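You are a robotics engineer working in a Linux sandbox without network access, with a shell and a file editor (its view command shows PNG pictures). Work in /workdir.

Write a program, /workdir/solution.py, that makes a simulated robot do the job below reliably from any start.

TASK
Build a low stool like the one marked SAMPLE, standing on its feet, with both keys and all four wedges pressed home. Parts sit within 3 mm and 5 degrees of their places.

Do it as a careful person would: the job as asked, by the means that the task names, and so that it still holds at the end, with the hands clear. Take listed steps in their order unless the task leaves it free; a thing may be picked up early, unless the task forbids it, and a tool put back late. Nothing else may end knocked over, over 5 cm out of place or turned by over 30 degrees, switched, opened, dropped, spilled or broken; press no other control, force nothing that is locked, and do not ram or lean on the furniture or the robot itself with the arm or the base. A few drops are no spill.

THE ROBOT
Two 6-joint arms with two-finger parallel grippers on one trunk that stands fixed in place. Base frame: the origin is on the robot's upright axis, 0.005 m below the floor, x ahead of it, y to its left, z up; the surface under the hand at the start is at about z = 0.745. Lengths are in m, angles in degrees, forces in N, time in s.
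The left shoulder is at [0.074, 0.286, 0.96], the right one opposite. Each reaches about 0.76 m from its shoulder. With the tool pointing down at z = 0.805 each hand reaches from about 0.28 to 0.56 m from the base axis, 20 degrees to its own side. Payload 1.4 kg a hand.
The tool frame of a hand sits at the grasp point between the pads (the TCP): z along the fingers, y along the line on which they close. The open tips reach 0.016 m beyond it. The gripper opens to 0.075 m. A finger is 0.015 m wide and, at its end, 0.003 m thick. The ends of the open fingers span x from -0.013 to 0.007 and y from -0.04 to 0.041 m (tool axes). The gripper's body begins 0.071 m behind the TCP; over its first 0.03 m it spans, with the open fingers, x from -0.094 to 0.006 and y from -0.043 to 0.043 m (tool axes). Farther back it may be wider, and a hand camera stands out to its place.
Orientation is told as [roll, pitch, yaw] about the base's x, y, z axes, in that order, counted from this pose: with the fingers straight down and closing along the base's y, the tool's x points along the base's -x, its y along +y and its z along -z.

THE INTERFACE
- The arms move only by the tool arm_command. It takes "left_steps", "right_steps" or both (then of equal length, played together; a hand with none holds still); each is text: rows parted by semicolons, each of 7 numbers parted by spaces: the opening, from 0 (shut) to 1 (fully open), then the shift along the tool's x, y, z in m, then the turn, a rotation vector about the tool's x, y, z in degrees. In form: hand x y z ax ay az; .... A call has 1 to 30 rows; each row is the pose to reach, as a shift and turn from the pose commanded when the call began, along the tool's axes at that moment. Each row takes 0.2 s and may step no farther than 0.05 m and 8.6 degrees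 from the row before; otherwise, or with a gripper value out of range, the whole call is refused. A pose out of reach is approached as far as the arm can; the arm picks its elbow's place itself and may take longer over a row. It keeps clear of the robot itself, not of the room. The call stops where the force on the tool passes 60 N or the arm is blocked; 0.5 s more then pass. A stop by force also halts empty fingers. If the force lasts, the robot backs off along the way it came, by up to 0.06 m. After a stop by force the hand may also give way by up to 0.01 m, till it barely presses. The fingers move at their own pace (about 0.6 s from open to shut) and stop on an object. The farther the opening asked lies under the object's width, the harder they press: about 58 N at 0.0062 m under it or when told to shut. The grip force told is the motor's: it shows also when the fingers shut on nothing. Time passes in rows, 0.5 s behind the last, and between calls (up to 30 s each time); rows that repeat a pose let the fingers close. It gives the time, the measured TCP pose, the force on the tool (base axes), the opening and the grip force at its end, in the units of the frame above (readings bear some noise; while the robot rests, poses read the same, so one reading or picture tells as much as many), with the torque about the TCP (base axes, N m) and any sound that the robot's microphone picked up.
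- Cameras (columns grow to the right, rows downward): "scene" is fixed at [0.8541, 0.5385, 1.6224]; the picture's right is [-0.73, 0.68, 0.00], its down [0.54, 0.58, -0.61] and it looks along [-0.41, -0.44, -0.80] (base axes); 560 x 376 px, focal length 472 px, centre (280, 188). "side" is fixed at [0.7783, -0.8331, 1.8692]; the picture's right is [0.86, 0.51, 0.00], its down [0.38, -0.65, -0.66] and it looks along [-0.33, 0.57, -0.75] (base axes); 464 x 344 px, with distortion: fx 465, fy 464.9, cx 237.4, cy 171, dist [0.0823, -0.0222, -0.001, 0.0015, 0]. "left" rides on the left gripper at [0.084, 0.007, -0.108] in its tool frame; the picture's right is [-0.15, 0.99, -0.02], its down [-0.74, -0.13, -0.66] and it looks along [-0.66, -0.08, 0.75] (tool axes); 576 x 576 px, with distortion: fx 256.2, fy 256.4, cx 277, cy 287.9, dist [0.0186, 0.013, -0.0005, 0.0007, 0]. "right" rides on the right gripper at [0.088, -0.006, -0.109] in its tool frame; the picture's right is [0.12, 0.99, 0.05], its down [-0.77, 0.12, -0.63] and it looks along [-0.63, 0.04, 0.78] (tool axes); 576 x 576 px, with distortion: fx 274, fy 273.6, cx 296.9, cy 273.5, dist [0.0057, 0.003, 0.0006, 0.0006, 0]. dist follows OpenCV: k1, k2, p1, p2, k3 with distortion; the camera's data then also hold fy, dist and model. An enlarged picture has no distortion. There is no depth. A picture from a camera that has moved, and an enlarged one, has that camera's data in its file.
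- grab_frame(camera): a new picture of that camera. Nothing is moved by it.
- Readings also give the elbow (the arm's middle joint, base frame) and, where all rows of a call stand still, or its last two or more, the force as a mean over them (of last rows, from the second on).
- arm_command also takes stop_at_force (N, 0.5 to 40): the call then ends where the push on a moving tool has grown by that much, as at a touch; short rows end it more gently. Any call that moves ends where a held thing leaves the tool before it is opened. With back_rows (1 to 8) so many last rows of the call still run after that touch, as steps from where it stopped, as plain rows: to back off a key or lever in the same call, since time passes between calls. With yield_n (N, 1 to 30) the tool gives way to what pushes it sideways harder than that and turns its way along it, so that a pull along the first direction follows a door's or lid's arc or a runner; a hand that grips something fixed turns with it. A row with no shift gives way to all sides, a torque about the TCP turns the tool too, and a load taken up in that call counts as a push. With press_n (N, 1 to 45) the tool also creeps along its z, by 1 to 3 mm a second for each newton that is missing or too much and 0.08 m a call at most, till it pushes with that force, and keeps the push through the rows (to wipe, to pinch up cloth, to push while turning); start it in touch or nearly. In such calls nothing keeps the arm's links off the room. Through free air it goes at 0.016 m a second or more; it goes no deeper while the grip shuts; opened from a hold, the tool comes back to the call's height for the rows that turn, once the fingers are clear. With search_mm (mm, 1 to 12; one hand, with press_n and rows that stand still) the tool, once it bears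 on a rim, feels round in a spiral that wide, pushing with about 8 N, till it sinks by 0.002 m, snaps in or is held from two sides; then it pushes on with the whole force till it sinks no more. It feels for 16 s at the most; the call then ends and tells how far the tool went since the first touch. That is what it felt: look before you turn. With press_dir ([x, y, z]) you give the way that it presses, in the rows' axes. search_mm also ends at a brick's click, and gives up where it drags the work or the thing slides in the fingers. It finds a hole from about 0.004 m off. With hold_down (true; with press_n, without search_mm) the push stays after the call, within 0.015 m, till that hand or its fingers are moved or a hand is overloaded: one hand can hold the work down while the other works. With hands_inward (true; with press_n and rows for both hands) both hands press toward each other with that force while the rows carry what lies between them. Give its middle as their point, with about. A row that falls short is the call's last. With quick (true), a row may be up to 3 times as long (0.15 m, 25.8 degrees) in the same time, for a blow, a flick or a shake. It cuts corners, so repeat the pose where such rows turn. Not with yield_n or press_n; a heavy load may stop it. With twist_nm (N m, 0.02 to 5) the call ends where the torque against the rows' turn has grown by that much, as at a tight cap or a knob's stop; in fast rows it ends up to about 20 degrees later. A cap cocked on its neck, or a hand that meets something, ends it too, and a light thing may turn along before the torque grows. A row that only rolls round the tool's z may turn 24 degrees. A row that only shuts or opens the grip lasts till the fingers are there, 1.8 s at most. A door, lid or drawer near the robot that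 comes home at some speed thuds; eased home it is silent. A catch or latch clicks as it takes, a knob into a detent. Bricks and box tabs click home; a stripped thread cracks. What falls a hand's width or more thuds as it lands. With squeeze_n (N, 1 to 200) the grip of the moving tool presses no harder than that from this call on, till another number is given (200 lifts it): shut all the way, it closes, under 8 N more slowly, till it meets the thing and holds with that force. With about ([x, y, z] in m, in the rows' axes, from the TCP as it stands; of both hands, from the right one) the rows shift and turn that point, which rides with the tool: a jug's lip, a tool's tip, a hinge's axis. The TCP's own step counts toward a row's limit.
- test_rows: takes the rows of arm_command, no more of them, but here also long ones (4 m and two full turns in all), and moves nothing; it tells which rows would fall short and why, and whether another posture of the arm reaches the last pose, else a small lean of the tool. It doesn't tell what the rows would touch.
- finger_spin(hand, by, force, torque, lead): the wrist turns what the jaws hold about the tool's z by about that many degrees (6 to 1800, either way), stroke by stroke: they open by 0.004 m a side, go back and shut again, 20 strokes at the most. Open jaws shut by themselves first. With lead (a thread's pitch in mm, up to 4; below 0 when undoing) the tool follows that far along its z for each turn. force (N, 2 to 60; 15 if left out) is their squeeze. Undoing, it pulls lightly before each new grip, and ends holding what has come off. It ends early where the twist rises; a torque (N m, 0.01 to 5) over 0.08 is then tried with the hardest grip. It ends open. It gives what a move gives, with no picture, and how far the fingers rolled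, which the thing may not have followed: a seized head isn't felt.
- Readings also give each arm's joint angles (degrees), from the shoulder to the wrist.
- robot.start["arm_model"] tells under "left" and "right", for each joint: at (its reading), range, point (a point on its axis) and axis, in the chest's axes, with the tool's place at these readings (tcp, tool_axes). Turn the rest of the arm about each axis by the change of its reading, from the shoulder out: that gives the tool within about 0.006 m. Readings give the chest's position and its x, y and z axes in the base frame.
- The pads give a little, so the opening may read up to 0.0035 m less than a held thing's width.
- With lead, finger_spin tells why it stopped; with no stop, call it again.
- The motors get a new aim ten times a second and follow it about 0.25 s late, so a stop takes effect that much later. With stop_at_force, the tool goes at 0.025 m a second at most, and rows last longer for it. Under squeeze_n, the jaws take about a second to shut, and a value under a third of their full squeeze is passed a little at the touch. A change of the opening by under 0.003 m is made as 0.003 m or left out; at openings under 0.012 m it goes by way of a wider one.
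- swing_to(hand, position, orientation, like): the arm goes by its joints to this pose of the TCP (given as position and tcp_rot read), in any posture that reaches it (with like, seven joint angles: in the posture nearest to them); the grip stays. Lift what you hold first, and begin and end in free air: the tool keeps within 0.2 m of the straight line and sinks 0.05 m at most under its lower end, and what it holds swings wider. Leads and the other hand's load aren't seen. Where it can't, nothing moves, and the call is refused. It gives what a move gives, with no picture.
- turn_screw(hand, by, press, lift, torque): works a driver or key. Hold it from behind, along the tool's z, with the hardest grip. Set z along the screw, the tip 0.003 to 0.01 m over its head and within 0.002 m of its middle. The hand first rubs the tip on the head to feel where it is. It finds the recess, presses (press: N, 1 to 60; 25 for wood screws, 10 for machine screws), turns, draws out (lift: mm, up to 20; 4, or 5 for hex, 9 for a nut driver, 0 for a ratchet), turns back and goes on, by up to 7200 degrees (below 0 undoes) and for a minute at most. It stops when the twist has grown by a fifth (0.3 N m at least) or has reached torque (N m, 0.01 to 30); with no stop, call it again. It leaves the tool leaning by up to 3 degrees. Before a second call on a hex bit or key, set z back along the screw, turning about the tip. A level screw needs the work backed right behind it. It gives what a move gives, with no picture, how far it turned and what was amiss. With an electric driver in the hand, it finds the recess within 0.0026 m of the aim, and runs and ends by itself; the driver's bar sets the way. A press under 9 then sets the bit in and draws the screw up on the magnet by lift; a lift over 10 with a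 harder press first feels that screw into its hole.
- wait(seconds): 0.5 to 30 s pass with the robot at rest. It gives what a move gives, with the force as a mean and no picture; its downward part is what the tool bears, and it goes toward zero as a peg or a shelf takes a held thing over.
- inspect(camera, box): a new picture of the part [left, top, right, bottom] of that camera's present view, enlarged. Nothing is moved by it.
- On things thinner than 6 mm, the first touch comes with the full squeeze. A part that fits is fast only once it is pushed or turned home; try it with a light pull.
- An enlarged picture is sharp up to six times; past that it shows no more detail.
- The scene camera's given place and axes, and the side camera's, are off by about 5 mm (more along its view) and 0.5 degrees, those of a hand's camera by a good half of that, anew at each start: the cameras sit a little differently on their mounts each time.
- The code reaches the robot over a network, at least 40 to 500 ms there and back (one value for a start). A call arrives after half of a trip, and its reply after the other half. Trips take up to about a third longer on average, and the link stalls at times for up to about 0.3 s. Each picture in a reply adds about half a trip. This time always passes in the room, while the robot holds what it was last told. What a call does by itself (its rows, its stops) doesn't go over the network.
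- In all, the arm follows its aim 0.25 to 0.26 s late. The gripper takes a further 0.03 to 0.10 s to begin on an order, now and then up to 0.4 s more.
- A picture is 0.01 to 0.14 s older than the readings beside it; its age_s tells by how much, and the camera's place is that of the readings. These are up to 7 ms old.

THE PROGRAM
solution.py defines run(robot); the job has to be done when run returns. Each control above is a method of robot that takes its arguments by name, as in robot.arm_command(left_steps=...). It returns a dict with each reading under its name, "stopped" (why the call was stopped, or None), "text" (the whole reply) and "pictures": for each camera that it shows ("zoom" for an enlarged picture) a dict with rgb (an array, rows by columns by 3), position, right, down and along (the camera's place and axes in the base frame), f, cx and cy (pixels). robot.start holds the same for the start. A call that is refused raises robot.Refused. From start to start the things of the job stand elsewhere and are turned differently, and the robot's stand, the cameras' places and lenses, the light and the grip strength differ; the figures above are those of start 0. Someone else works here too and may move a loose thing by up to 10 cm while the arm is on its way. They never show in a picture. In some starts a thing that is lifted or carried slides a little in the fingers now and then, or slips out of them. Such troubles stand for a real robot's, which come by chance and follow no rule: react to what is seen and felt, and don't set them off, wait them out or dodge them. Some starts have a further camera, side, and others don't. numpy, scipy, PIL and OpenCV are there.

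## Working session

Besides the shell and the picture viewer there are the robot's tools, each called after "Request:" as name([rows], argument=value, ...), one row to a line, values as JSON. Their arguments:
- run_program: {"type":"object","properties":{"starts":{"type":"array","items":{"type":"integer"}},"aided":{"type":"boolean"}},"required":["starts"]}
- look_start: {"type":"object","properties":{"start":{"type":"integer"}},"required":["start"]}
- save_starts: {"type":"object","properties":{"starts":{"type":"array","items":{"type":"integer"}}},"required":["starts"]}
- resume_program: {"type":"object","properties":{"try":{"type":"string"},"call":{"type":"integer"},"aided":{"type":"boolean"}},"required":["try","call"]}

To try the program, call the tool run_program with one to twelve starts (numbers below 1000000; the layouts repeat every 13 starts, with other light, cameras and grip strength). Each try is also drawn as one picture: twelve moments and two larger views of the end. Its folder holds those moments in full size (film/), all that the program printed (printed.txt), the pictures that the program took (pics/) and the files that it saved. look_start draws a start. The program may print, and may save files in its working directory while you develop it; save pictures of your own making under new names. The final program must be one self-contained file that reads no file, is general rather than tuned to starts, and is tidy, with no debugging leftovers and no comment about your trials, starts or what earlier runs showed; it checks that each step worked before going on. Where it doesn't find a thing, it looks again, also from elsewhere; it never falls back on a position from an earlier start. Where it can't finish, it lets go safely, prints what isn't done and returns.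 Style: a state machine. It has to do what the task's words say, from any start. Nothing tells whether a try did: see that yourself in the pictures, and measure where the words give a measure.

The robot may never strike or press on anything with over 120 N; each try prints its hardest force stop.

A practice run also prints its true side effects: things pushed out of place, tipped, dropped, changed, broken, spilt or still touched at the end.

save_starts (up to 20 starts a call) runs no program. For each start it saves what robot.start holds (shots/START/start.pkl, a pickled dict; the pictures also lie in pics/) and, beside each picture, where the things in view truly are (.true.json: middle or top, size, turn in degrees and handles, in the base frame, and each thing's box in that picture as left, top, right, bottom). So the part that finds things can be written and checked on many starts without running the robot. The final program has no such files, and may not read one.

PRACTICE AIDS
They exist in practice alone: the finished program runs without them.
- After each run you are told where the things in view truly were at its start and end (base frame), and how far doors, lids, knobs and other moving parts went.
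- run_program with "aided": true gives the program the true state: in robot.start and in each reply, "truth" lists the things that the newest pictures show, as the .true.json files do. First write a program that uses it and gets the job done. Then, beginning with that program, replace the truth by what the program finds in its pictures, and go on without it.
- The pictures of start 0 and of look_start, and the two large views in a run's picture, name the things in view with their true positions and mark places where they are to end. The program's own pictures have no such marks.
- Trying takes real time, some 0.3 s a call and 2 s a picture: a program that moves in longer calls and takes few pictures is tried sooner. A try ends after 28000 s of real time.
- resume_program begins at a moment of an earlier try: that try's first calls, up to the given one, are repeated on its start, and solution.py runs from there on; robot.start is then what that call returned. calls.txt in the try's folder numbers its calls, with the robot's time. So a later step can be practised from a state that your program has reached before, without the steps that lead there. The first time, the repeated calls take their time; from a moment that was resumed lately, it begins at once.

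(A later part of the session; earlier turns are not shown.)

```bash
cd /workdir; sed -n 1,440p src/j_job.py
```

```text
# ----------------------------------------------------------------------------
# The job
# ----------------------------------------------------------------------------

# Where the left hand looks round, as x, y, z, yaw and tilt; the right one mirrors it.
TOUR = ((0.38, 0.2, 0.96, 0, 0), (0.38, 0.2, 0.96, 100, -20), (0.3, 0.2, 0.96, 40, 45), (0.3, 0.2, 0.96, -80, 45),
        (0.46, 0.2, 0.96, -120, -20))
# For keys and wedges: how far the hole's rim lies above their place, and the axis along which they fit closely.
HOLES = {"key": (33.4, Y), "wedge": (14, X)}
# The rests from which a part can't be built in, with the degrees by which a hand may roll it toward the next one.
ROLLS = {("foot", 2): (70, 67), ("foot", 1): (55, 45), ("end", 2): (55, 45), ("board", 1): (55, 45),
         ("stretcher", 1): (70, 67), ("key", 1): (90,)}
# How many states may pass without progress; a setback counts as several.
PATIENCE, SETBACK = 140, 5


class Job:
    """A state machine: each state is a method that returns the next one."""

    def __init__(self, robot):
        self.rig = Rig(robot)
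        self.scene = self.rig.scene
        self.finder = Finder(self.rig)
        self.hands = Hands(self.rig)
        self.parts, self.slots = self.finder.parts, make_slots()
        self.planner, self.suspect, self.lost = None, None, {}
        self.surveyed = self.sited = self.levelled = self.threaded = False
        self.closings = self.progress = self.stalled = 0

    def run(self, state):
        """Go from state to state. Whatever fails leads to recovery, and a long lack of progress to giving up."""
        while state:
            if DEBUG: DEBUG.state(self, state)
            try:
                state = state()
            except Exception as setback:
                print("Setback in %s: %s" % (state.__name__, setback))
                if DEBUG: DEBUG.setback(self, setback)
                state, self.suspect = self.recover, getattr(setback, "thing", None)
                self.stalled += SETBACK
            progress = sum(bool(slot.part) + slot.driven for slot in self.slots) + self.sited + self.threaded
            self.stalled = 0 if progress > self.progress else self.stalled + 1
            self.progress = max(progress, self.progress)
            if state and self.stalled > PATIENCE:
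                return self.give_up()

    def next_step(self):
        """Check the work so far and choose what to do."""
        if not self.surveyed:
            return self.survey
        self.rig.heard = ""
        self.take_stock()
        slots, slot, arm = self.slots, self.next_slot(), self.carrier()
        if self.finder.missing():
            return self.search
        if self.planner is None:
            return self.measure_bench
        if self.overturned() and not arm:
            return self.tip_part
        if not self.sited:
            return self.choose_site
        if arm:
            fitting = {"end": self.set_end, "stretcher": self.fit_stretcher, "board": self.lay_board,
                       "key": self.start_pin, "wedge": self.start_pin}
            usable = arm.load.kind == slot.kind and arm.fumbles < 3 and self.planner.is_passable(arm, self.way(slot))
            return fitting.get(slot.kind, self.park) if usable else self.park
        if self.weary_arms():
            return self.change_grip
        if self.strayed_feet():
            return self.reclaim_feet
        if slot in slots[FEET] or self.planner.unready(self.layout()):
            return self.clear_site
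        if slots[FIRST].part and not self.threaded:
            if self.planner.holder.load is None:
                return self.bring_near if slot in slots[THREADED] else self.hold_first_end
            if slots[STRETCHER].part and not self.levelled:
                return self.level_stretcher
            if slots[SECOND].part:
                return self.thread_second_end
        if self.proud_pins():
            return self.drive_key if self.proud_pins()[0].kind == "key" else self.drive_wedge
        if self.threaded and self.frame_is_open():
            return self.close_frame
        return self.fetch_part if slot else self.inspect_stool

    # -- where things are and belong -----------------------------------------

    def layout(self):
        return {part: part.world() for part in self.parts}

    def next_slot(self):
        return next((slot for slot in self.slots if slot.part is None), None)

    def slot_of(self, part):
        return next((slot for slot in self.slots if slot.part is part), None)

    def carrier(self):
        """The arm that holds a part which isn't built in yet."""
        return next((arm for arm in self.rig.arms.values() if arm.load and not self.slot_of(arm.load)), None)

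    def home(self, slot, host=None):
        """A slot's pose at the site or, more closely, on the part that fills another slot."""
        scale = self.scene.scale
        return (self.planner.site if host is None else host.part.world() @ inv(host.home(scale))) @ slot.home(scale)

    def seat(self, slot):
        return self.home(slot, slot.host)

    def way(self, slot):
        return self.seat(slot) @ inv(slot.home(self.scene.scale)) @ slot.way(self.scene.scale)

    def upright(self, slot, x=0.0, height=0.0):
        """A slot's pose at the site, shifted along the stool and upward."""
        return self.home(slot) @ self.hands.mm(x, 0, height)

    @staticmethod
    def offset(part, T):
        """Where a part is against a pose, in that pose's axes."""
        return (inv(T) @ part.world())[:3, 3]

    # -- taking stock --------------------------------------------------------

    def survey(self):
        """Find all things with the fixed cameras, then let each hand look round and learn where it truly is."""
        rig, hands, finder = self.rig, self.hands, self.finder
        for arm in rig.arms.values():
            hands.rest(arm, 0)
        views = [rig.picture(name) for name in (*rig.fixed_cameras, *HANDS)]
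        for view in views[:len(rig.fixed_cameras)]:
            finder.find(view)
        hands.compare(views)
        for view in views:
            finder.find(view)
        for arm in rig.arms.values():
            for x, y, z, yaw, tilt in TOUR:
                rig.travel(arm, tool_pose((x, y * arm.side, z), yaw * arm.side, tilt))
                view = rig.picture(arm.hand)
                hands.compare([view])
                finder.find(view)
            hands.rest(arm)
        self.surveyed = True
        return self.next_step

    def take_stock(self):
        """See with the fixed cameras whether the larger things are where they were."""
        def gone(report):
            return [node for node, (share, weight) in report.items() if share < 0.3 and weight > 15]

        views = [self.rig.picture(name) for name in self.rig.fixed_cameras]
        shifted_things = gone(self.hands.compare(views))
        if shifted_things:
            standing = [node for node in shifted_things if self.rig.bench in node.chain()]
            for node in gone(self.hands.compare(views, standing, 30)):
                self.lose(node)

    def lose(self, part):
        """Mark a part as missing, unless a hand or the closed frame has it."""
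        held = [arm.load for arm in self.rig.arms.values()] + list(self.hands.towed)
        framed = [slot.part for slot in self.slots[FRAME] if self.threaded]
        if part in self.parts and part.shape and part not in held + framed:
            if DEBUG: print('!! lost',part.kind,'[%d]'%self.rig.robot.n)
            self.lost[part] = part.parent, part.world()
            self.finder.show(part, False)

    def refile(self, part, parent, last):
        """A part found again keeps its slot only if it is about where it was; one that fell into its hole fills it."""
        if not self.slot_of(part) and self.is_in_hole(part):
            slot, parent = self.next_slot(), self.planner.stool
            slot.part, last = part, pose(part.world()[:3, 3], self.seat(slot)[:3, :3])
        T = min((part.world() @ flip for flip in FLIPS), key=lambda twin: angle_between(twin, last))
        slot, stayed = self.slot_of(part), is_near(T, last, 0.012, 15)
        if DEBUG: print('!! found',part.kind,'moved %.0f turned %.0f'%(1000*distance(T,last),angle_between(T,last)),'up',T[2,:3]*100,'low %.0f'%(1000*(heights(self.scene.solid(part,T[None]))[0]-self.rig.floor())),'[%d]'%self.rig.robot.n)
        if slot and (stayed or len(self.scene.family(part)) > 1):
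            part.parent, part.T = parent, inv(parent.world()) @ T
        elif slot:
            slot.part, slot.pushes, slot.driven = None, 0, False
            self.hands.towed = {foot: end for foot, end in self.hands.towed.items() if end is not part}

    def search(self):
        """Look for a missing thing with all cameras, then from nearer: where it was, where wood shows, and anywhere."""
        rig, hands, finder = self.rig, self.hands, self.finder
        thing = finder.missing()[0]
        shape = SHAPES[thing.kind]
        for arm in rig.free_arms():
            hands.rest(arm)
        views = [rig.picture(name) for name in (*rig.fixed_cameras, *HANDS)]
        hands.compare(views)
        for view in views:
            self.spot(view)
        strays = [stray for view in views for stray in finder.stray_wood(view, thing.kind)]
        strays.sort(key=lambda stray: -stray[0])
        spots = [point for _, point in strays] + [np.r_[rig.random.uniform((0.3, -0.5), (0.7, 0.6)), rig.floor()]]
        if thing in self.lost:
            last = apply(thing.world(), shape.middle * self.scene.scale)
            spots = sorted(spots, key=lambda point: np.linalg.norm(point - last))
            spots.insert(int(np.linalg.norm(spots[0] - last) < 0.12 and not self.slot_of(thing)), last)
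        if DEBUG: print('  spots',np.array(spots)*1000)
        for _ in range(3):
            if thing.shape or not spots:
                break
            self.search_near(thing, spots[0], 0.08 + 2 * shape.radius)
            spots = [point for point in spots if np.linalg.norm(point - spots[0]) > 0.05]
        for part in [part for part in self.lost if part.shape]:
            self.refile(part, *self.lost.pop(part))
        if thing.shape is None:
            raise Setback("the %s can't be found" % thing.kind)
        return self.next_step

    def spot(self, view):
        """Look for the missing things in a view, and closely at each lost part that turns up on its own."""
        hands, sought = self.hands, [part for part in self.lost if part.shape is None]
        self.finder.find(view, self.lost)
        for part in sought:
            if part.shape and part.parent is self.rig.bench and self.scene.family(part) == [part]:
                views = hands.pictures([], hands.middle(part), 3 * part.shape.radius) or [view]
                self.finder.confirm(part, views)
                hands.compare(views)

    def search_near(self, thing, point, span):
        outlines, views = {}, []
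        for views in self.hands.look_round(point, span):
            self.hands.compare(views)
            self.spot(views[0])
            if thing.shape:
                return
            outlines.update({tuple(view.camera.world()[:3, 3].round(1)): view.frozen() for view in views})
        if thing in self.parts and views:
            self.finder.find_fallen(thing, list(outlines.values()), views, point)
            if thing.shape:
                self.hands.compare(views, [thing])

    # -- setbacks ------------------------------------------------------------

    def recover(self):
        self.levelled = False
        for arm in self.rig.arms.values():
            self.free_hand(arm)
        if self.closings:
            self.hands.unsettle(self.planner.stool, 5)
        self.lose(self.suspect)
        return self.next_step

    def free_hand(self, arm):
        """Find out what a hand still holds, and get it clear of the work."""
        rig, hands, part = self.rig, self.hands, arm.load
        rig.relax(arm)
        held = arm.width > arm.gripped - 0.004
        if part is None:
            if rig.room(arm, [arm.joints()], arm.width, rig.things())[0] < 0.015:
                hands.withdraw(arm)
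        elif part.kind in PINS and (self.slot_of(part) or (held and self.has_entered(arm))):
            self.leave_pin(arm)
        elif held:
            hands.back_out(arm)
        else:
            hands.let_slip(arm)
            self.lose(part)
            hands.withdraw(arm)

    def park(self):
        """Set a load down that can't be used as it is held."""
        arm = self.carrier()
        part = arm.load
        self.hands.shed(arm, self.planner.parking(arm))
        self.lose(part)
        return self.next_step

    def give_up(self):
        """Let go of everything safely and tell what isn't done."""
        def let_go(arm):
            if arm is self.carrier():
                self.hands.shed(arm, self.planner.parking(arm))
            elif arm.load:
                (self.leave_pin if arm.load.kind in PINS else self.leave_end)(arm)

        def retire(arm):
            if arm.load is None:
                self.hands.rest(arm)

        for step, arm in itertools.product((self.free_hand, let_go, let_go, retire), self.rig.arms.values()):
            try:
                step(arm)
            except Exception as setback:
                print("Setback in letting go: %s" % setback)
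        self.report()

    def report(self):
        def is_off(slot):
            T = self.home(slot, self.slots[STRETCHER]) if self.threaded else self.home(slot)
            return not is_near(slot.part.world(), T, 0.003, 5)

        faults = {"not found": self.finder.missing(),
                  "not built in": [slot for slot in self.slots if slot.part is None],
                  "not pressed home": self.proud_pins(),
                  "not in its place": [slot for slot in self.slots if slot.part and is_off(slot)]}
        lines = ["%s: %s" % (fault, ", ".join(thing.kind for thing in things))
                 for fault, things in faults.items() if things]
        print("Not done; %s." % "; ".join(lines) if lines else "Done: the stool is built.")

    # -- bringing parts ------------------------------------------------------

    def measure_bench(self):
        edge = self.finder.near_edge([self.rig.picture(name) for name in self.rig.fixed_cameras])
        self.planner = Planner(self.rig, self.parts, self.slots, edge)
        return self.tip_part if self.overturned() else self.choose_site

    def overturned(self):
        loose = [part for part in self.parts if part.parent is self.rig.bench]
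        return [part for part in loose if (part.kind, rest_of(part.kind, part.world())) in ROLLS]

    def tip_part(self):
        """Roll a part that lies on a wrong face onto the next one, with both hands free for that."""
        planner, part = self.planner, self.overturned()[0]
        if planner.holder.load:
            self.leave_end(planner.holder)
        rolls = ROLLS[part.kind, rest_of(part.kind, part.world())]
        plan = planner.tipping(part, self.layout(), rolls) or planner.tug(part, self.layout())
        if plan is None:
            return self.drag_part
        self.hands.move(part, plan)
        return self.next_step

    def cornered(self):
        """The larger parts on the bench that no hand can take as they lie."""
        loose = [part for part in self.parts if part.kind in LOOSE and not self.slot_of(part)]
        return [part for part in loose if self.planner.is_cornered(part, self.layout())]

    def drag_part(self):
        """Draw a part that no hand can take into the open."""
        parts = self.overturned() or self.cornered() + self.supply(self.next_slot())
        for part in parts:
            plan = None if is_on_end(part.kind, part.world()) else self.planner.drag(part)
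            if plan:
                self.hands.drag(part, plan)
                self.lose(part)
                return self.next_step
        raise Setback("no %s can be brought to its place" % parts[0].kind)

    def choose_site(self):
        self.sited = self.planner.choose_site() is not None
        if not self.sited and not self.cornered():
            raise Setback("there is no place to build the stool")
        return self.clear_site if self.sited else self.drag_part

    def clear_site(self):
        """Move one part off the site or one foot onto it."""
        feet = self.slots[FEET]
        move = self.planner.next_move(self.layout(), {slot.part: slot for slot in feet if slot.part})
        if move is None:
            if not self.slots[FIRST].part:
                self.sited, feet[0].part, feet[1].part = False, None, None
            if self.cornered():
                return self.drag_part
            raise Setback("the site can't be cleared")
        part, slot, plan = move
        self.hands.move(part, plan)
        if slot and distance(part.world(), plan.way[-1]) < 0.008:
            slot.part = part
        return self.next_step

    def strayed_feet(self):
        """The slots whose foot has been pushed off its place before its end came."""
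        bare = [end.host for end in (self.slots[FIRST], self.slots[SECOND]) if end.host.part and not end.part]
        return [slot for slot in bare if not is_near(slot.part.world(), self.home(slot), 0.015, 12)]

    def reclaim_feet(self):
        for slot in self.strayed_feet():
            slot.part = None
        return self.clear_site

    def supply(self, slot):
        return self.planner.supply(slot.kind, [part for part in self.parts if not self.slot_of(part)])

    def fetch_part(self):
        """Fetch a part that can go straight into the next slot."""
        rig, planner, slot = self.rig, self.planner, self.next_slot()
        way, arms = self.way(slot), planner.arms_for(slot.kind)
        for margin, part in itertools.product(MARGINS, self.supply(slot)):
            plan = planner.choose(slot.kind, part.world(), way, arms, rig.things([part]), rig.busy(), margin)
            if plan:
                self.hands.fetch(part, plan)
                return self.next_step
        return self.shift_part

    def shift_part(self):
        """No part can go straight into the next slot: move one toward a place from which it can."""
        planner, slot = self.planner, self.next_slot()
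        if slot is self.slots[STRETCHER] and planner.holder.load:
            self.leave_end(planner.holder)
        for part in self.supply(slot):
            plan = planner.aside(part, self.layout(), [slot]) or planner.tug(part, self.layout())
            if plan:
                self.hands.move(part, plan)
                return self.next_step
        if planner.holder.load is None:
            return self.drag_part
        self.leave_end(planner.holder)
        return self.shift_part

    # -- the frame -----------------------------------------------------------

    def set_end(self):
        """Lower an end into its foot. The builder keeps hold of the second one, if it has it by its faces."""
        hands, slot, arm = self.hands, self.next_slot(), self.carrier()
        end, foot = arm.load, slot.host.part

        def home(height=0):
            return self.seat(slot) @ hands.mm(0, 0, height)

        hands.carry(arm, home(38), [foot])
        for _ in range(3):
            hands.line_up(arm, lambda: home(22), [foot], home()[:3, 3])
            hands.bring(arm, home(10), step=0.003)
            if self.offset(end, home())[2] < 0.0135:
                hands.bring(arm, home(1.5), step=0.005)
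                hands.unsettle(foot, 1)
                hands.watch([arm], [end, foot])
                if self.offset(end, home())[2] < 0.006:
                    break
        else:
            raise Setback("the end doesn't go into its foot")
        slot.part, hands.towed[foot], arm.way_out = end, end, None
        if slot is self.slots[FIRST] or abs(end.T[1, 0]) < 0.5:
            self.leave_end(arm)
        return self.next_step

    def leave_end(self, arm):
        """Let an end down in its foot and let go of it; with a stretcher in it alone, both lean till its tip rests."""
        hands, end = self.hands, arm.load
        foot, leans = self.slot_of(end).host.part, len(self.scene.family(end)) > 1 and not self.threaded

        def on_edge(lean):
            return hands.mm(21, 0, 0) @ pose(R=rot(Y, leans * lean)) @ hands.mm(-21, 0, 0)

        hands.bring(arm, foot.world() @ on_edge(14) @ hands.mm(0, 0, 23), step=0.003)
        hands.towed.pop(foot, None)
        foot.T = foot.T @ on_edge(tilt_of(end.world()))
        self.scene.loosen(foot, leans, (0, 2.5 * leans, 0))
```

```bash
cd /workdir; sed -n 440,860p src/j_job.py
```

```text
        self.scene.loosen(foot, leans, (0, 2.5 * leans, 0))
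        hands.unsettle(foot, 1.5)
        hands.release(arm, foot, hands.mm(0, 0, 24), (0.3, 0.3, 0.1), (0.2, 1.2, 0.3))
        hands.withdraw(arm)
        hands.watch([arm], [end])

    def weary_arms(self):
        """The arms that have held an end through several setbacks."""
        return [arm for arm in self.rig.arms.values() if arm.load and arm.fumbles > 4]

    def change_grip(self):
        """Let go of such an end, so that it is looked at and taken anew."""
        self.leave_end(self.weary_arms()[0])
        return self.next_step

    def take_end(self, slot, shift):
        """Take a standing end by its faces, so that it can be brought to its slot shifted by some millimetres."""
        end = slot.part
        for margin in MARGINS:
            plan = self.planner.hold(slot, end.world(), shift, self.rig.things([end]), margin)
            if plan:
                self.hands.take(end, plan)
                self.hands.towed[slot.host.part] = end
                return
        raise Setback("an end can't be held")

    def bring_near(self):
        """While both hands are free, lay the next part where the builder can take it alone."""
        planner, slot, layout = self.planner, self.next_slot(), self.layout()
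        part = self.supply(slot)[0]
        plan = None if planner.delivery(part, layout[part], slot, layout) else planner.aside(part, layout, [slot])
        if plan is None:
            return self.hold_first_end
        self.hands.move(part, plan)
        return self.next_step

    def hold_first_end(self):
        """The holder takes the first end and draws it out, with its foot, to make room for the second."""
        hands, slot, holder = self.hands, self.slots[FIRST], self.planner.holder
        self.take_end(slot, -SPARE)
        self.levelled = False
        hands.bring(holder, lifted(slot.part.world(), 0.002), self.upright(slot, -SPARE, 2), step=0.008)
        hands.watch([holder], [slot.part], hands.middle(slot.part), 0.22)
        return self.next_step

    def thread(self, home, host, mouth, depth):
        """The builder slides its load along the stretcher's tenon till it is within some millimetres of home."""
        rig, hands, scale = self.rig, self.hands, self.scene.scale
        arm, holder = self.planner.builder, self.planner.holder
        for _ in range(3):
            hands.line_up(arm, lambda: home(61), [host], mouth, [holder])
            held, left = holder.tool.T, 56
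            for force in (0, 0, 3, 6, 9):
                push = force * home(0)[:3, 0]
                goal = home(max(left - 14, 36) if left > 46 else depth - 5)
                if force:
                    rig.glide_both({arm: (hands.tool_for(arm, goal), arm.yielding(-push, mouth)),
                                    holder: (held, holder.yielding(push, mouth))}, 0.002)
                    rig.relax(arm, holder)
                else:
                    hands.bring(arm, goal, step=0.003)
                hands.watch([arm, holder], [arm.load, host])
                left = self.offset(arm.load, home(0))[0] * 1000 / scale
                if DEBUG: print('   thread',force,self.offset(arm.load, home(0))*1000,np.degrees(rotvec(inv(home(0))@arm.load.world())),arm.force,holder.force)
                if left < depth:
                    return
                if left > 53.5:
                    break
        raise Setback("the stretcher doesn't go into an end")

    def fit_stretcher(self):
        hands, arm, holder = self.hands, self.planner.builder, self.planner.holder
        end, stretcher = holder.load, arm.load

        def home(out, height=0):
            return end.world() @ hands.mm(95 + out, 0, 32 + height)

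        mouth = (end.world() @ hands.mm(10, 0, 54))[:3, 3]
        hands.carry(arm, home(SPARE + 10, 10))
        hands.watch([holder], [end], mouth, 0.2)
        self.thread(home, end, mouth, 2)
        self.rig.relax(arm)
        sagging = hands.mm(0, 0, 54) @ pose(R=rot(Y, 2)) @ hands.mm(95, 0, -22)
        hands.release(arm, end, sagging, (1, 1.5, 2), (0.5, 1.3, 1.2))
        self.slots[STRETCHER].part, self.levelled = stretcher, False
        hands.withdraw(arm, 0.06)
        hands.unsettle(end, 1)
        hands.watch([arm, holder], [stretcher], hands.middle(stretcher), 0.3)
        return self.next_step

    def level_stretcher(self):
        """The holder leans the first end back till the stretcher's free tip is a little above its final height."""
        hands, slots, holder = self.hands, self.slots, self.planner.holder
        end, stretcher = slots[FIRST].part, slots[STRETCHER].part
        for _ in range(4):
            level, tip = self.upright(slots[STRETCHER], -SPARE, 3), hands.mm(141, 0, 22)
            point = (level @ tip)[:3, 3]
            self.rig.settle(holder, level @ inv(end.T @ stretcher.T), 0.002, point)
            self.scene.loosen(stretcher, 0.3, 0.3)
            hands.watch([holder], [stretcher], point, 0.25)
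            miss = (stretcher.world() @ tip)[:3, 3] - point
            if DEBUG: print('   tip miss',miss*1000)
            if -0.002 < miss[2] < 0.004 and np.linalg.norm(miss) < 0.006:
                self.levelled = True
                return self.next_step
        raise Setback("the stretcher can't be held level")

    def thread_second_end(self):
        """Slide the second end, with its foot, over the stretcher's tip."""
        hands, arm, stretcher = self.hands, self.planner.builder, self.slots[STRETCHER].part

        def home(out):
            T = stretcher.world()
            x, y, _ = (T @ hands.mm(95, 0, 0))[:3, 3]
            return flat_pose(x, y, 0, yaw_of(T)) @ hands.mm(out, 0, 0) @ pose((T @ hands.mm(141, 0, -31.5))[2, 3] * Z)

        if arm.load is None:
            self.take_end(self.slots[SECOND], -24)
        self.thread(home, stretcher, (stretcher.world() @ hands.mm(141, 0, 22))[:3, 3], 46)
        self.threaded, arm.way_out = True, None
        return self.close_frame

    def gaps(self):
        """How far each end stands off the stretcher's shoulder."""
        stretcher, mortise = self.slots[STRETCHER], self.hands.mm(0, 0, 54)
        return [np.sign(slot.place[0]) * (inv(self.home(slot, stretcher)) @ slot.part.world() @ mortise)[0, 3]
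                for slot in (self.slots[FIRST], self.slots[SECOND])]

    def frame_is_open(self):
        """Whether an end is still held, or stands so far off that it would be in its key's way."""
        unkeyed = [gap for gap, key in zip(self.gaps(), self.slots[KEYS]) if key.part is None]
        return bool(self.hands.towed) or (self.closings < 4 and max(unkeyed, default=0) > 0.0018)

    def close_frame(self):
        """Both hands push the ends home on the stretcher and let go."""
        hands, planner, slots, scale = self.hands, self.planner, self.slots, self.scene.scale
        ends, stretcher = {planner.holder: slots[FIRST], planner.builder: slots[SECOND]}, slots[STRETCHER].part
        for arm, slot in ends.items():
            if arm.load is None:
                self.take_end(slot, 0)
        self.squeeze(1.5, 2, 0.004)
        for force in (4, 8, 14)[min(self.closings, 2):]:
            self.squeeze(0, force, 0.001)
            self.squeeze(-1, 0, 0.001)
            hands.watch(ends, [arm.load for arm in ends])
            if DEBUG: print('   gaps',np.array(self.gaps())*1000)
            if sum(self.gaps()) < 0.003:
                break
        self.closings, hands.towed = self.closings + 1, {}
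        self.scene.loosen(planner.stool, (4, 4, 0), (0, 0, 2))
        for arm, slot in ends.items():
            hands.release(arm, planner.stool, slot.home(scale), (2, 0.4, 0.1), (0.2, 1.2, 0.8))
            self.scene.reset(slot.host.part, planner.stool, slot.host.home(scale), (2, 0.6, 0.01), (0.01, 0.01, 1))
        self.jolt()
        for arm in ends:
            hands.withdraw(arm)
        hands.watch(ends, [slot.part for slot in slots[FIRST:SECOND + 1]], hands.middle(stretcher), 0.35)
        if DEBUG: print('   gaps',np.array(self.gaps())*1000)
        return self.next_step

    def squeeze(self, height, force, step):
        """Push both ends against the stretcher's shoulders, their feet a little ahead."""
        hands, planner, goals = self.hands, self.planner, {}
        for arm, slot, side in ((planner.holder, self.slots[FIRST], 1), (planner.builder, self.slots[SECOND], -1)):
            mortise = self.upright(slot, 0, 54 + height)
            T = mortise @ pose(R=rot(Y, -side)) @ hands.mm(0, 0, -54)
            goals[arm] = hands.tool_for(arm, T), arm.yielding(side * force * mortise[:3, 0], mortise[:3, 3])
        self.rig.glide_both(goals, step)
        if DEBUG: print('   closed',[a.force for a in goals],[np.degrees(rotvec(inv(planner.site)@a.load.world())) for a in goals])

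    # -- keys, boards and wedges ---------------------------------------------

    def jolt(self):
        """Allow that the stool has slid and that its joints have worked; the stretcher rests in its mortises."""
        hands, stool = self.hands, self.planner.stool
        hands.unsettle(stool, 1.5)
        for slot in self.slots:
            if slot.kind == "stretcher":
                resting = slot.home(self.scene.scale) @ hands.mm(0, 0, -0.4)
                self.scene.reset(slot.part, stool, resting, (0.01, 0.01, 0.3), (0.5, 0.15, 0.01))
            elif slot.part and not (slot.kind == "key" and slot.driven):
                self.scene.loosen(slot.part, (0.4, 0.15, 0.1), (0.1, 0.3, 0.2))

    def start_pin(self):
        """Start a key or wedge in its hole: tilted, one edge of its tip dips in and is slid against the wall."""
        rig, hands, planner = self.rig, self.hands, self.planner
        slot, arm = self.next_slot(), self.carrier()
        (rim, tight), host = HOLES[slot.kind], slot.host.part

        def at(height, aside=0.0, tilt=0.0):
            gap = np.sign(slot.lean) * (self.gaps()[int(slot.lean > 0)] / 2 - 0.0006)
            tip = self.seat(slot) @ pose(gap * X) @ hands.mm(*height * Z + aside * tight)
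            return tip @ pose(R=rot(np.cross(Z, tight), tilt))

        def has_room(T, slack=0.0):
            tool = hands.tool_for(arm, T)
            return (arm.leeway(tool) > 1
                    and rig.room(arm, [inverse(arm.hand, tool)], arm.gripped + slack, rig.things())[0] > 0.001)

        mouth = at(rim)[:3, 3]
        if DEBUG: pin = arm.load
        hands.carry(arm, at(rim + 16) @ hands.mm(6 * np.sign(slot.lean), 0, 0), [host])
        tilts = [next((side * tilt for tilt in (11, 8, 5) if has_room(at(rim - 5, 0, side * tilt))), 2 * side)
                 for side in (1, -1)]
        for tilt in sorted(tilts, key=abs, reverse=True) * 3:
            side = np.sign(tilt)
            self.jolt()
            hands.line_up(arm, lambda: at(rim + 5, -2.5 * side, tilt), [host], mouth)
            if DEBUG: print('   lined up',tilt,self.offset(pin, at(rim))*1000,arm.force)
            wall = 2 * side * planner.site[:3, :3] @ tight
            steps = ((-2.5, -2.5, 0 * Z), (-2, 0.5, wall - Z), (-0.7, 0.5, wall - Z), (-6, 0.5, wall - 2 * Z))
            hands.bring(arm, *[at(rim + height, aside * side, tilt) for height, aside, _ in steps], step=0.001,
                        forces=[force for _, _, force in steps])
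            if DEBUG: print('   slid',self.offset(pin, at(rim))*1000,arm.force)
            hands.bring(arm, at(rim - 8), step=0.005, forces=[-4 * Z])
            if DEBUG: print('   straight',self.offset(pin, at(rim))*1000,arm.force)
            rig.relax(arm)
            if self.has_entered(arm):
                break
        else:
            raise Setback("the %s doesn't go into its hole" % slot.kind)
        levels = range(27, 5 if slot.kind == "key" else -1, -3)
        deepest = min(itertools.takewhile(lambda height: has_room(at(height - 1), 0.008), levels), default=27)
        rig.sink(arm, mouth, hands.tool_for(arm, at(deepest))[2, 3], 22 if slot.kind == "key" else 6)
        if deepest == 0:
            rig.press(arm, mouth)
        rig.relax(arm)
        self.leave_pin(arm)
        return self.next_step

    def is_in_hole(self, pin, slack=0.0):
        """Whether a part is a key or wedge with its tip in the next hole, or within some slack of that."""
        slot = self.next_slot()
        if slot is None or slot.kind != pin.kind or pin.kind not in PINS:
            return False
        *aside, height = self.offset(pin, self.seat(slot) @ self.hands.mm(0, 0, HOLES[pin.kind][0]))
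        if DEBUG: print('   seen',np.r_[aside,height]*1000)
        return height < slack - 0.0012 and math.hypot(*aside) < slack + 0.008 and tilt_of(pin.world()) < 30

    def has_entered(self, arm):
        """See whether a hand's load has entered the next hole; then it counts as built in and mustn't be pulled."""
        hands, slot, pin = self.hands, self.next_slot(), arm.load
        if self.is_in_hole(pin, 0.02):
            self.jolt()
            hands.unsettle(pin, 0.5)
            hands.compare(hands.pictures([arm], pin.world()[:3, 3] + 0.006 * Z), [slot.host.part, pin])
            if self.is_in_hole(pin) or "snap" in self.rig.heard:
                slot.part = pin
        return self.slot_of(pin) is not None

    def leave_pin(self, arm):
        hands, planner, pin = self.hands, self.planner, arm.load
        self.slot_of(pin).driven = "snap" in self.rig.heard
        hands.release(arm, planner.stool, inv(planner.site) @ pin.world(), (1, 0.5, 1.5), (1.5, 2, 1), 0.01)
        hands.withdraw(arm, 0.03)
        self.jolt()
        hands.examine(arm, pin)
        if DEBUG: print('   pin',self.offset(pin, self.seat(self.slot_of(pin)))*1000,np.degrees(rotvec(inv(self.seat(self.slot_of(pin)))@pin.world())))

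    def height(self, slot):
        """How far a key or wedge stands above its place."""
        return self.offset(slot.part, self.seat(slot))[2]

    def head(self, slot):
        return apply(slot.part.world(), SHAPES[slot.kind].high * Z * self.scene.scale)

    def proud_pins(self):
        """The slots whose key or wedge isn't home yet."""
        return [slot for slot in self.slots if slot.kind in PINS and slot.part and not slot.driven]

    def poise(self, slot):
        """Put shut fingertips just over a key or wedge; return the arm, and its tool's pose for any such height."""
        rig, planner, pin = self.rig, self.planner, slot.part

        def above(height):
            return pose(self.head(slot) + height * Z, planner.site[:3, :3])

        way = np.array([above(height) for height in (0.02, 0, -0.001 - self.height(slot))])
        plan = planner.approach(make_pokes(slot.kind), way, rig.things([pin]))
        if DEBUG: DEBUG.plan(pin, plan)
        self.hands.go(plan.arm, above(0.02) @ plan.grasp, 0.0)
        self.hands.watch([plan.arm], [pin])
        rig.glide(plan.arm, above(0.004) @ plan.grasp)
        rig.settle(plan.arm, above(0.004) @ plan.grasp, 0.0012)
        slot.pushes += 1
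        return plan.arm, lambda height: above(height) @ plan.grasp

    def ease_off(self, arm, slot, over):
        """Raise the fingertips off a key or wedge and see how far it has gone."""
        pin = slot.part
        pin.T = pin.T @ pose(min(arm.tool.T[2, 3] + arm.force[2] / FLEX - over(0)[2, 3], 0) * Z)
        self.scene.loosen(pin, (0.5, 0.2, 2), (0.5, 1.5, 0.5))
        self.rig.relax(arm)
        self.rig.glide(arm, over(0.025))
        self.jolt()
        self.hands.examine(arm, pin)
        if DEBUG: print('   pin',self.offset(pin, self.seat(slot))*1000,np.degrees(rotvec(inv(self.seat(slot))@pin.world())))

    def drive_key(self):
        """A key has no firm stop: it is pressed nearly home, then on by short strokes with a look after each."""
        rig, slot = self.rig, self.proud_pins()[0]

        def way():
            """Downward, righting the key and leaning it on its end, which keeps its tip out of the mortise."""
            aim = self.seat(slot) @ self.hands.mm(-6 * np.sign(slot.lean), 0, 64)
            return np.clip((aim[:3, 3] - self.head(slot)) * (30, 30, 0), -0.3, 0.3) - Z

        arm, over = self.poise(slot)
        travel = max(self.height(slot) - 0.005, 0.25 * self.height(slot))
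        level, force = rig.sink(arm, self.head(slot), over(-travel)[2, 3], 40, way())
        self.ease_off(arm, slot, over)
        slot.limit = max(slot.limit, force) + 8
        # Once eased, a key may slide under much less force than before, so the strokes begin well short of it.
        level, force, idle = level + max(0.0004 * force, 0.001), 0.6 * force, 0
        for _ in range(35):
            height = self.height(slot)
            if height < 0.0004 or force > (48 if height < 0.002 else min(slot.limit, 48 if height < 0.012 else 40)):
                break
            level -= min(height * min(0.2 + 0.05 * idle, 0.8), 0.004)
            T, lead = arm.bearing(lifted(over(0), level - over(0)[2, 3]), force * way(), self.head(slot))
            rig.glide(arm, over(0.004), T, T, T, T, step=0.005, leads=[share * lead for share in (0, 0, 0.5, 0.85, 1)])
            if DEBUG: print('      sink left %.1f force %s'%(1000*(arm.tool.T[2, 3]-level),arm.force))
            force = max(arm.force[2], 0)
            self.ease_off(arm, slot, over)
            idle = idle + 1 if self.height(slot) > height - 0.0004 else 0
        slot.driven = self.height(slot) < 0.0004 * min(slot.pushes, 6)
        self.hands.withdraw(arm, 0.02)
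        return self.next_step if slot.driven or self.height(slot) < 0.002 else self.square_key

    def square_key(self):
        """Free a key that has stuck, by pinching it flat against its end."""
        rig, hands, slot = self.rig, self.hands, self.proud_pins()[0]
        end = self.slots[FIRST if slot.lean < 0 else SECOND].part

        def astride(height):
            return end.world() @ hands.mm(8 * np.sign(slot.lean), 0, 96 + height)

        plan = self.planner.approach(make_clamps(), np.array([astride(height) for height in (50, 25, 0)]), rig.things())
        if DEBUG: DEBUG.plan(end, plan)
        hands.go(plan.arm, astride(50) @ plan.grasp, plan.opening)
        hands.watch([plan.arm], [end])
        rig.glide(plan.arm, astride(0) @ plan.grasp)
        rig.settle(plan.arm, astride(0) @ plan.grasp, 0.0015)
        rig.set_grip(plan.arm, 0, 5)
        rig.set_grip(plan.arm, plan.opening)
        hands.withdraw(plan.arm)
        self.jolt()
        self.scene.loosen(slot.part, (1, 0.2, 0.5), (0.5, 2, 1.5))
        hands.examine(plan.arm, slot.part, [end])
        if DEBUG: print('   pin',self.offset(slot.part, self.seat(slot))*1000,np.degrees(rotvec(inv(self.seat(slot))@slot.part.world())))
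        return self.next_step

    def drive_wedge(self):
        """Press a wedge harder and harder till it snaps home."""
        rig, slot = self.rig, self.proud_pins()[0]
        arm, over = self.poise(slot)
        rig.sink(arm, self.head(slot), over(-self.height(slot))[2, 3], 6)
        snapped = rig.press(arm, self.head(slot))
        self.ease_off(arm, slot, over)
        slot.driven = snapped or (slot.pushes > 1 and self.height(slot) < 0.0006)
        self.hands.withdraw(arm, 0.02)
        return self.next_step

    def lay_board(self):
        hands, planner, scale = self.hands, self.planner, self.scene.scale
        slot, arm = self.next_slot(), self.carrier()
        board, ends = arm.load, [self.slots[index].part for index in (FIRST, SECOND)]

        def home(height=0):
            a, b = ((end.world() @ hands.mm(0, slot.place[1], 110 + height))[:3, 3] for end in ends)
            return flat_pose(*(a + b) / 2, math.degrees(math.atan2(*(b - a)[1::-1])))

        def proud():
            return max((inv(home()) @ board.world() @ hands.mm(x, 0, 0))[2, 3] for x in (-95, 95))

        hands.carry(arm, home(38), ends)
        for _ in range(4):
            hands.line_up(arm, lambda: home(26), ends, [(home(20) @ hands.mm(x, 0, 0))[:3, 3] for x in (-95, 95)])
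            hands.bring(arm, home(10), step=0.003)
            self.jolt()
            hands.unsettle(board, 1.5)
            hands.watch([arm], [board])
            if DEBUG: print('   board',self.offset(board, home())*1000,proud()*1000,arm.force)
            if proud() < 0.016 * scale:
                hands.bring(arm, home(-3), step=0.003)
                if DEBUG: print('   board',self.offset(board, home())*1000,proud()*1000,arm.force)
                if proud() < 0.003:
                    break
        else:
            raise Setback("the board doesn't go over its tenons")
        self.rig.relax(arm)
        hands.release(arm, planner.stool, slot.home(scale), (0.5, 0.5, 1.5), (0.5, 1, 0.3), 0.009)
        slot.part = board
        hands.withdraw(arm)
        self.jolt()
        hands.watch([arm], [board], home()[:3, 3], 0.3)
        if DEBUG: print('   board',self.offset(board, home())*1000,proud()*1000,arm.force)
        return self.next_step

    def inspect_stool(self):
        """Look closely at both ends of the stool; a wedge that stands proud is pressed again."""
        hands = self.hands
        self.jolt()
        for key in self.slots[KEYS]:
            for views in hands.look_round(self.head(key), 0.18, 1):
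                hands.compare(views, [slot.part for slot in self.slots[WEDGES]])
        for slot in self.slots[WEDGES]:
            slot.driven = self.height(slot) < 0.001 or slot.pushes > 2
        if DEBUG: DEBUG.final(self)
        if self.proud_pins():
            return self.next_step
        for arm in self.rig.arms.values():
            hands.rest(arm)
        return self.report


def run(robot):
    job = Job(robot)
    job.run(job.survey)
```

```bash
cd /workdir; cat src/f_rig.py
```

```text
# ----------------------------------------------------------------------------
# The robot as a whole: looking, and moving without touching what it shouldn't
# ----------------------------------------------------------------------------


TOUCH = 10.0  # an upward force beyond what the joints' friction makes up
MOST_LEAD = 15.0  # degrees by which a command may lead a joint before the wrist gives out


class Setback(Exception):
    """A step didn't go as planned, perhaps because a thing has moved; the job takes stock and tries again."""

    def __init__(self, text, thing=None):
        super().__init__(text)
        self.thing = thing


class NoWay(Setback):
    """An arm can't get to a pose without touching something, and hasn't moved."""


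def straight(arm, A, B, step):
    """Joint angles along the straight way from one tool pose to another, or None if it leaves the reach."""
    count = int(max(distance(A, B), angle_between(A, B) * 0.004) / step) + 1
    poses = np.array([blend(A, B, t) for t in np.arange(1, count + 1) / count])
    return inverse(arm.hand, poses) if arm.leeway(poses).min() > -3 else None


def between(start, goal, step=0.015):
    """Evenly spaced joint angles from start to goal."""
    span = np.abs(goal - start) @ np.radians([0.55, 0.5, 0.4, 0.3, 0.25, 0.15])
    return np.linspace(start, goal, int(span / step) + 2)[1:]


def displaced(arm, q, shift):
    """Joint angles that shift the tool, leaning it outward if its reach calls for that."""
    frames = joint_frames(arm.hand, q)
    axis = np.cross(unit((frames[-1, :3, 3] - frames[0, :3, 3]) * (1, 1, 0)), Z)
    for tilt in (0, 15, 30, 45):
        moved = pose(frames[-1, :3, 3] + shift, rot(axis, tilt) @ frames[-1, :3, :3])
        if arm.leeway(moved) > 2:
            return inverse(arm.hand, moved)
    return q


class Rig:
    def __init__(self, robot):
        self.robot = robot
        self.scene = Scene(0.96, 0.03)
        self.bench = self.scene.add(Node("bench", None, pose((0, 0, 0.74))), (0.001, 0.001, 10), 0.001)
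        self.arms = {hand: Arm(robot, self.scene, hand) for hand in HANDS}
        self.cameras = {hand: arm.camera for hand, arm in self.arms.items()}
        for name, data in robot.start["pictures"].items():
            if name not in HANDS:
                self.cameras[name] = self.scene.add(Node(name, None, camera_pose(data)), (5, 5, 8), 0.5)
        self.fixed_cameras = [name for name in self.cameras if name not in HANDS]
        self.trunk = Solid(trunk_shape(), 1.0, np.eye(4))
        self.random = np.random.default_rng(1)
        self.heard = ""

    def free_arms(self):
        return [arm for arm in self.arms.values() if arm.load is None]

    # -- looking -------------------------------------------------------------

    def picture(self, name, point=None, span=0.1):
        """A view from a camera; with a point, enlarged to show a span around it."""
        if point is None:
            data = self.robot.grab_frame(camera=name)["pictures"][name]
        else:
            lens = self.robot.start["pictures"][name]
            size = np.array(lens["rgb"].shape[1::-1])
            x, y, depth = apply(inv(self.cameras[name].world()), point)
            depth = max(depth, 0.03)
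            half = size / 2 * np.clip(span * lens["f"] / depth / size.min(), 1 / 6, 0.95)
            pixel = lens["cx"] + lens["f"] * x / depth, lens["cy"] + lens["f"] * y / depth
            middle = np.clip(pixel, half, size - half)
            corners = [int(v) for v in (*(middle - half), *(middle + half))]
            data = self.robot.inspect(camera=name, box=corners)["pictures"]["zoom"]
        if name in self.arms:
            self.arms[name].sense_picture(data)
        return View(data, self.cameras[name])

    def sees(self, name, point, span):
        """Whether a camera has a view of what lies round a point, with no arm in the way."""
        view = View(self.robot.start["pictures"][name], self.cameras[name])
        around = point + span / 5 * np.vstack([np.eye(3), -np.eye(3)])
        local = apply(inv(view.camera.world()), around)
        pixels = view.project(local)
        unhidden = self.scene.cast(view, pixels)[0] > local[:, 2] - span / 2
        return np.sum(view.inside(pixels, 5) & (local[:, 2] > 0.03) & unhidden) >= 2

    def vantages(self, point, span, count):
        """Free hands with poses above all things, from which they see round a point in directions far apart."""
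        things, around = self.things(), point + span / 5 * np.vstack([np.eye(3), -np.eye(3)[:2], np.zeros(3)])
        options, chosen = [], []

        def share_seen(eye, solids):
            depths = [shape.cast(apply(inv(T), eye) / size, (around - eye) @ T[:3, :3] / size)[0]
                      for shape, size, T in solids]
            return np.mean(np.min(depths, axis=0) > 0.95)

        def merit(option):
            return option[0] + min([np.linalg.norm(option[3] - other[3]) for other in chosen] + [0.8])

        for arm in self.free_arms():
            draws = self.random.uniform((-0.3, -0.3, -180, -20), (0.3, 0.3, 180, 70), (1500, 4))
            tools = np.array([tool_pose((*point[:2] + (x, y), self.floor() + 0.22), *turn) for x, y, *turn in draws])
            for T in tools[arm.leeway(tools) > 8]:
                camera, q = T @ arm.camera.T, inverse(arm.hand, T)
                sight = point - camera[:3, 3]
                if unit(sight) @ camera[:3, 2] > 0.8 and self.room(arm, [q], FULL_OPENING, things)[0] > 0.015:
                    own = [body._replace(T=body.T[0]) for body, _ in arm.hand_bodies(T[None], FULL_OPENING)]
                    worth = share_seen(camera[:3, 3], things + own) - np.linalg.norm(sight)
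                    options.append((worth, arm, T, unit(sight)))
        while options and len(chosen) < count:
            chosen.append(max(options, key=merit))
        return [(arm, T) for _, arm, T, _ in chosen]

    def fit(self, views, suspects=(), loosen=None):
        """Fit the scene to some views; a suspect is taken to have moved only if that clearly suits them better."""
        scene = self.scene
        before, prior = scene.snapshot(), scene.cov.copy()
        held = {arm.load: arm.load.T for arm in self.arms.values() if arm.load in suspects}

        def shoved(node):
            scene.restore(before)
            scene.cov = prior.copy()
            loosen(node)

        def slid_down(node):
            scene.reset(node, node.parent, held[node], (1, 0.4, 1), (0.3, 1.2, 0.3), node.parent.T)
            scene.loosen(node, (0, 0, 4), 0, WORLD)
            return scene.seek(views, node)

        def swivelled(node):
            loosen(node)
            return scene.seek(views, node)

        report = scene.fit(views)
        for node, suppose in [*itertools.product(suspects, [shoved]), *itertools.product(held, [slid_down, swivelled])]:
            share, weight = report.get(node, (1, 0))
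            if share < 0.93:
                after, cov = scene.snapshot(), scene.cov.copy()
                step = suppose(node)
                wider = scene.cov.copy()
                other = scene.fit(views, step)
                if DEBUG: DEBUG.moved(self,node,report,other,after,suppose.__name__)
                if other.get(node, (0, 0))[0] > share + 0.04 + 1.5 / weight:
                    report, prior = other, wider
                else:
                    scene.restore(after)
                    scene.cov = cov
        for arm in self.arms.values():
            arm.locate(arm.q)
        return report

    # -- room ----------------------------------------------------------------

    def floor(self):
        return self.bench.T[2, 3]

    def things(self, without=()):
        """The solids of all things that no hand carries, but for some."""
        away = set(without) | {arm.tool for arm in self.arms.values()}
        return [self.scene.solid(node) for node in self.scene.nodes
                if node.shape is not None and node.stuff != "robot" and away.isdisjoint(node.chain())]

    def carried(self, arm):
        """The solids that ride with a hand, in its tool's axes."""
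        return [self.scene.solid(node, inv(arm.tool.T) @ node.world()) for node in self.scene.nodes
                if node.tracked and arm.tool in node.chain()]

    def partner(self, arm):
        """The solids of the other arm and of what it carries."""
        other = self.arms["left" if arm.hand == "right" else "right"]
        loads = [Solid(shape, size, other.tool.T @ T) for shape, size, T in self.carried(other)]
        return other.solids(other.joints(), other.width) + loads

    def busy(self):
        """The solids of an arm that holds something while the other is free."""
        return self.partner(*self.free_arms()) if len(self.free_arms()) == 1 else []

    def room(self, arm, path, opening, obstacles, carried=(), limit=0.02):
        """The gap between an arm and the obstacles, the bench and the trunk at each of some joint angles."""
        result = np.full(len(path), limit)
        for body, extra in arm.bodies(path, opening, carried):
            others = obstacles if body.shape is arm.links[0].shape else obstacles + [self.trunk]
            gaps = np.minimum(clearances(body, others, limit + extra), heights(body) - self.floor())
            result = np.minimum(result, gaps - extra)
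        return result

    def route(self, arm, goal):
        """Joint angles that lead an arm freely to a goal, or None."""
        hand, start = arm.hand, arm.joints()
        obstacles, carried = self.things() + self.partner(arm), self.carried(arm)
        opening = arm.gripped if arm.load else max(arm.width, arm.grip * FULL_OPENING)
        ends = [forward(hand, q) for q in (start, goal)]
        at_ends = self.room(arm, [start, goal], opening, obstacles, carried, 0.03)
        if at_ends[1] < -0.003:
            return None

        def needed(T, margin):
            """Near its ends, a route needs no more room than there is at them."""
            return min(margin, *(gap - 0.002 + 0.15 * distance(T, end) for gap, end in zip(at_ends, ends))) - 1e-6

        def is_free(a, b, margin):
            path = between(a, b)
            for part in (path[2::5], path):
                need = [needed(forward(hand, q), margin) for q in part]
                if len(part) and np.any(self.room(arm, part, opening, obstacles, carried, margin) < need):
                    return False
            return True

        for margin in (0.025, 0.012):
            for level in min(T[2, 3] for T in ends) + np.array([0, 0.04, 0.08, 0.12, 0.17, 0.22, 0.28]):
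                stops = [displaced(arm, q, (level - T[2, 3]) * Z)
                         for q, T in zip((start, goal), ends) if level > T[2, 3]]
                legs = sorted(itertools.pairwise([start, *stops, goal]), key=lambda leg: -np.abs(leg[1] - leg[0]).sum())
                if all(is_free(a, b, margin) for a, b in legs):
                    return stops + [goal]
            shifts = self.random.normal((0, 0, 0.07), (0.06, 0.06, 0.05), (24, 3))
            exits = [[far for far in (displaced(arm, q, shift) for shift in shifts) if is_free(q, far, margin)] or [q]
                     for q in (start, goal)]
            for attempt in range(50):
                first, last = (self.random.choice(options) for options in exits)
                detour = self.random.normal((0, -20, 5, 0, 0, 0), (15, 15, 20, 20, 10, 30))
                middle = (first + last) / 2 + (attempt > 20) * detour
                if leeway(middle) > 8 and is_free(first, middle, margin) and is_free(middle, last, margin):
                    return [first, middle, last, goal]
        return None

    # -- moving --------------------------------------------------------------

    def sense(self, reply):
        self.heard += str(reply.get("heard", ""))
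        for arm in self.arms.values():
            arm.sense(reply)

    def play(self, plans, hold=0):
        """Send each arm's rows, then hold the last ones; a stop on the way is a setback."""
        count = max(map(len, plans.values())) + hold
        for first in range(0, count, 30):
            span = range(first, min(first + 30, count))
            parts = {arm: [rows[min(i, len(rows) - 1)] for i in span] for arm, rows in plans.items()}
            reply = self.robot.arm_command(**{arm.hand + "_steps": arm.text(rows) for arm, rows in parts.items()})
            self.sense(reply)
            for arm, rows in parts.items():
                arm.aim, arm.lean = (arm.q, 0 * arm.lean) if reply["stopped"] else rows[-1]
            if reply["stopped"]:
                raise Setback(reply["stopped"])

    def travel(self, arm, T):
        """Take a tool through free air to a pose."""
        goal, arm.way_out = inverse(arm.hand, T), None
        stops = self.route(arm, goal) if arm.leeway(T) > -1 else None
        if stops is None:
            raise NoWay("no free way for the %s arm" % arm.hand)
        self.play({arm: arm.rows([q for stop in stops for q in (stop, stop)])}, 2)
        arm.trim(0.8)

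    def line(self, arm, poses, step, leads=()):
        """Rows that take a tool straight through some poses."""
        legs = [straight(arm, A, B, step) for A, B in zip([arm.tool.T, *poses], poses)]
        if any(leg is None for leg in legs):
            raise Setback("a pose is beyond the %s arm's reach" % arm.hand)
        leads = itertools.pairwise([arm.lead, *(leads or np.zeros((len(legs), 6)))])
        leads = [np.linspace(*pair, len(leg) + 1)[1:] for pair, leg in zip(leads, legs)]
        return arm.rows(np.vstack(legs), np.vstack(leads))

    def glide(self, arm, *poses, step=0.012, leads=()):
        self.play({arm: self.line(arm, poses, step, leads)}, 2)

    def glide_both(self, goals, step):
        """Move both tools straight to their poses, each with a lead, arriving together."""
        plans = {arm: self.line(arm, [T], step, [lead]) for arm, (T, lead) in goals.items()}
        count = max(map(len, plans.values()))
        self.play({arm: [rows[i * len(rows) // count] for i in range(count)] for arm, rows in plans.items()}, 2)

    def settle(self, arm, T, tolerance, points=None, tries=4):
        """In free air, repeat a move till the tool, or what it brings to some points, is within a tolerance."""
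        points = np.atleast_2d(T[:3, 3] if points is None else points)
        for attempt in range(tries):
            if arm.force[2] > TOUCH:
                raise Setback("the %s hand bears on something" % arm.hand)
            arm.trim(1 / (attempt + 1.6))
            miss = np.linalg.norm(apply(arm.tool.T @ inv(T), points) - points, axis=1).max()
            if miss < tolerance and angle_between(arm.tool.T, T) < 0.8:
                return
            self.glide(arm, T)

    def sink(self, arm, point, level, limit, way=-Z):
        """Bear down in steps, to a height of the tool or up to a force; return the height asked for and the force."""
        start, idle = arm.tool.T, arm.force[2]
        asked, force, rise = start[2, 3], 0.0, 0.0
        for _ in range(40):
            left = arm.tool.T[2, 3] + force / FLEX - level
            if force > limit or left < 0.0005:
                break
            asked -= np.clip(0.3 * left, 0.001, 0.004)
            T, lead = arm.bearing(lifted(start, asked - start[2, 3]), (force + 0.7 * max(rise, 0)) * way, point)
            self.glide(arm, T, step=0.002, leads=[lead])
            rise = max(arm.force[2] - idle, 0.0) - force
            force += rise
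            if DEBUG: print('      sink left %.1f force %s'%(1000*(arm.tool.T[2, 3]+force/FLEX-level),arm.force),'side',(arm.tool.T-start)[:2,3]*1000)
        return asked, force

    def press(self, arm, point, forces=(15, 25, 33, 40, 46, 52)):
        """Push straight down with one force after the other till something has snapped home; tell whether it has."""
        start = arm.tool.T
        for force in forces:
            lead = arm.yielding(-force * Z, point)
            if "snap" in self.heard or arm.force[2] > max(forces) or np.abs(lead).max() > MOST_LEAD:
                break
            self.glide(arm, lifted(start, arm.tool.T[2, 3] - start[2, 3]), step=0.002, leads=[lead])
            if DEBUG: print('      press %d force %s'%(force,arm.force),'moved',(arm.tool.T-start)[:3,3]*1000,'lead',lead)
        return "snap" in self.heard

    def relax(self, *arms):
        """Take the load off some tools without moving them."""
        for rebound in (0.35, 0.0):
            aims = {arm: np.linspace(arm.aim, arm.q + rebound * (arm.q - arm.aim), 5)[1:] for arm in arms}
            self.play({arm: [(aim, 0 * arm.lean) for aim in aims[arm]] for arm in arms}, 2)
        for arm in arms:
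            arm.lead = np.zeros(6)

    def set_grip(self, arm, opening, hold=3):
        arm.grip = min(1.0, opening / FULL_OPENING)
        self.play({arm: [(arm.aim, arm.lean)]}, hold)
```

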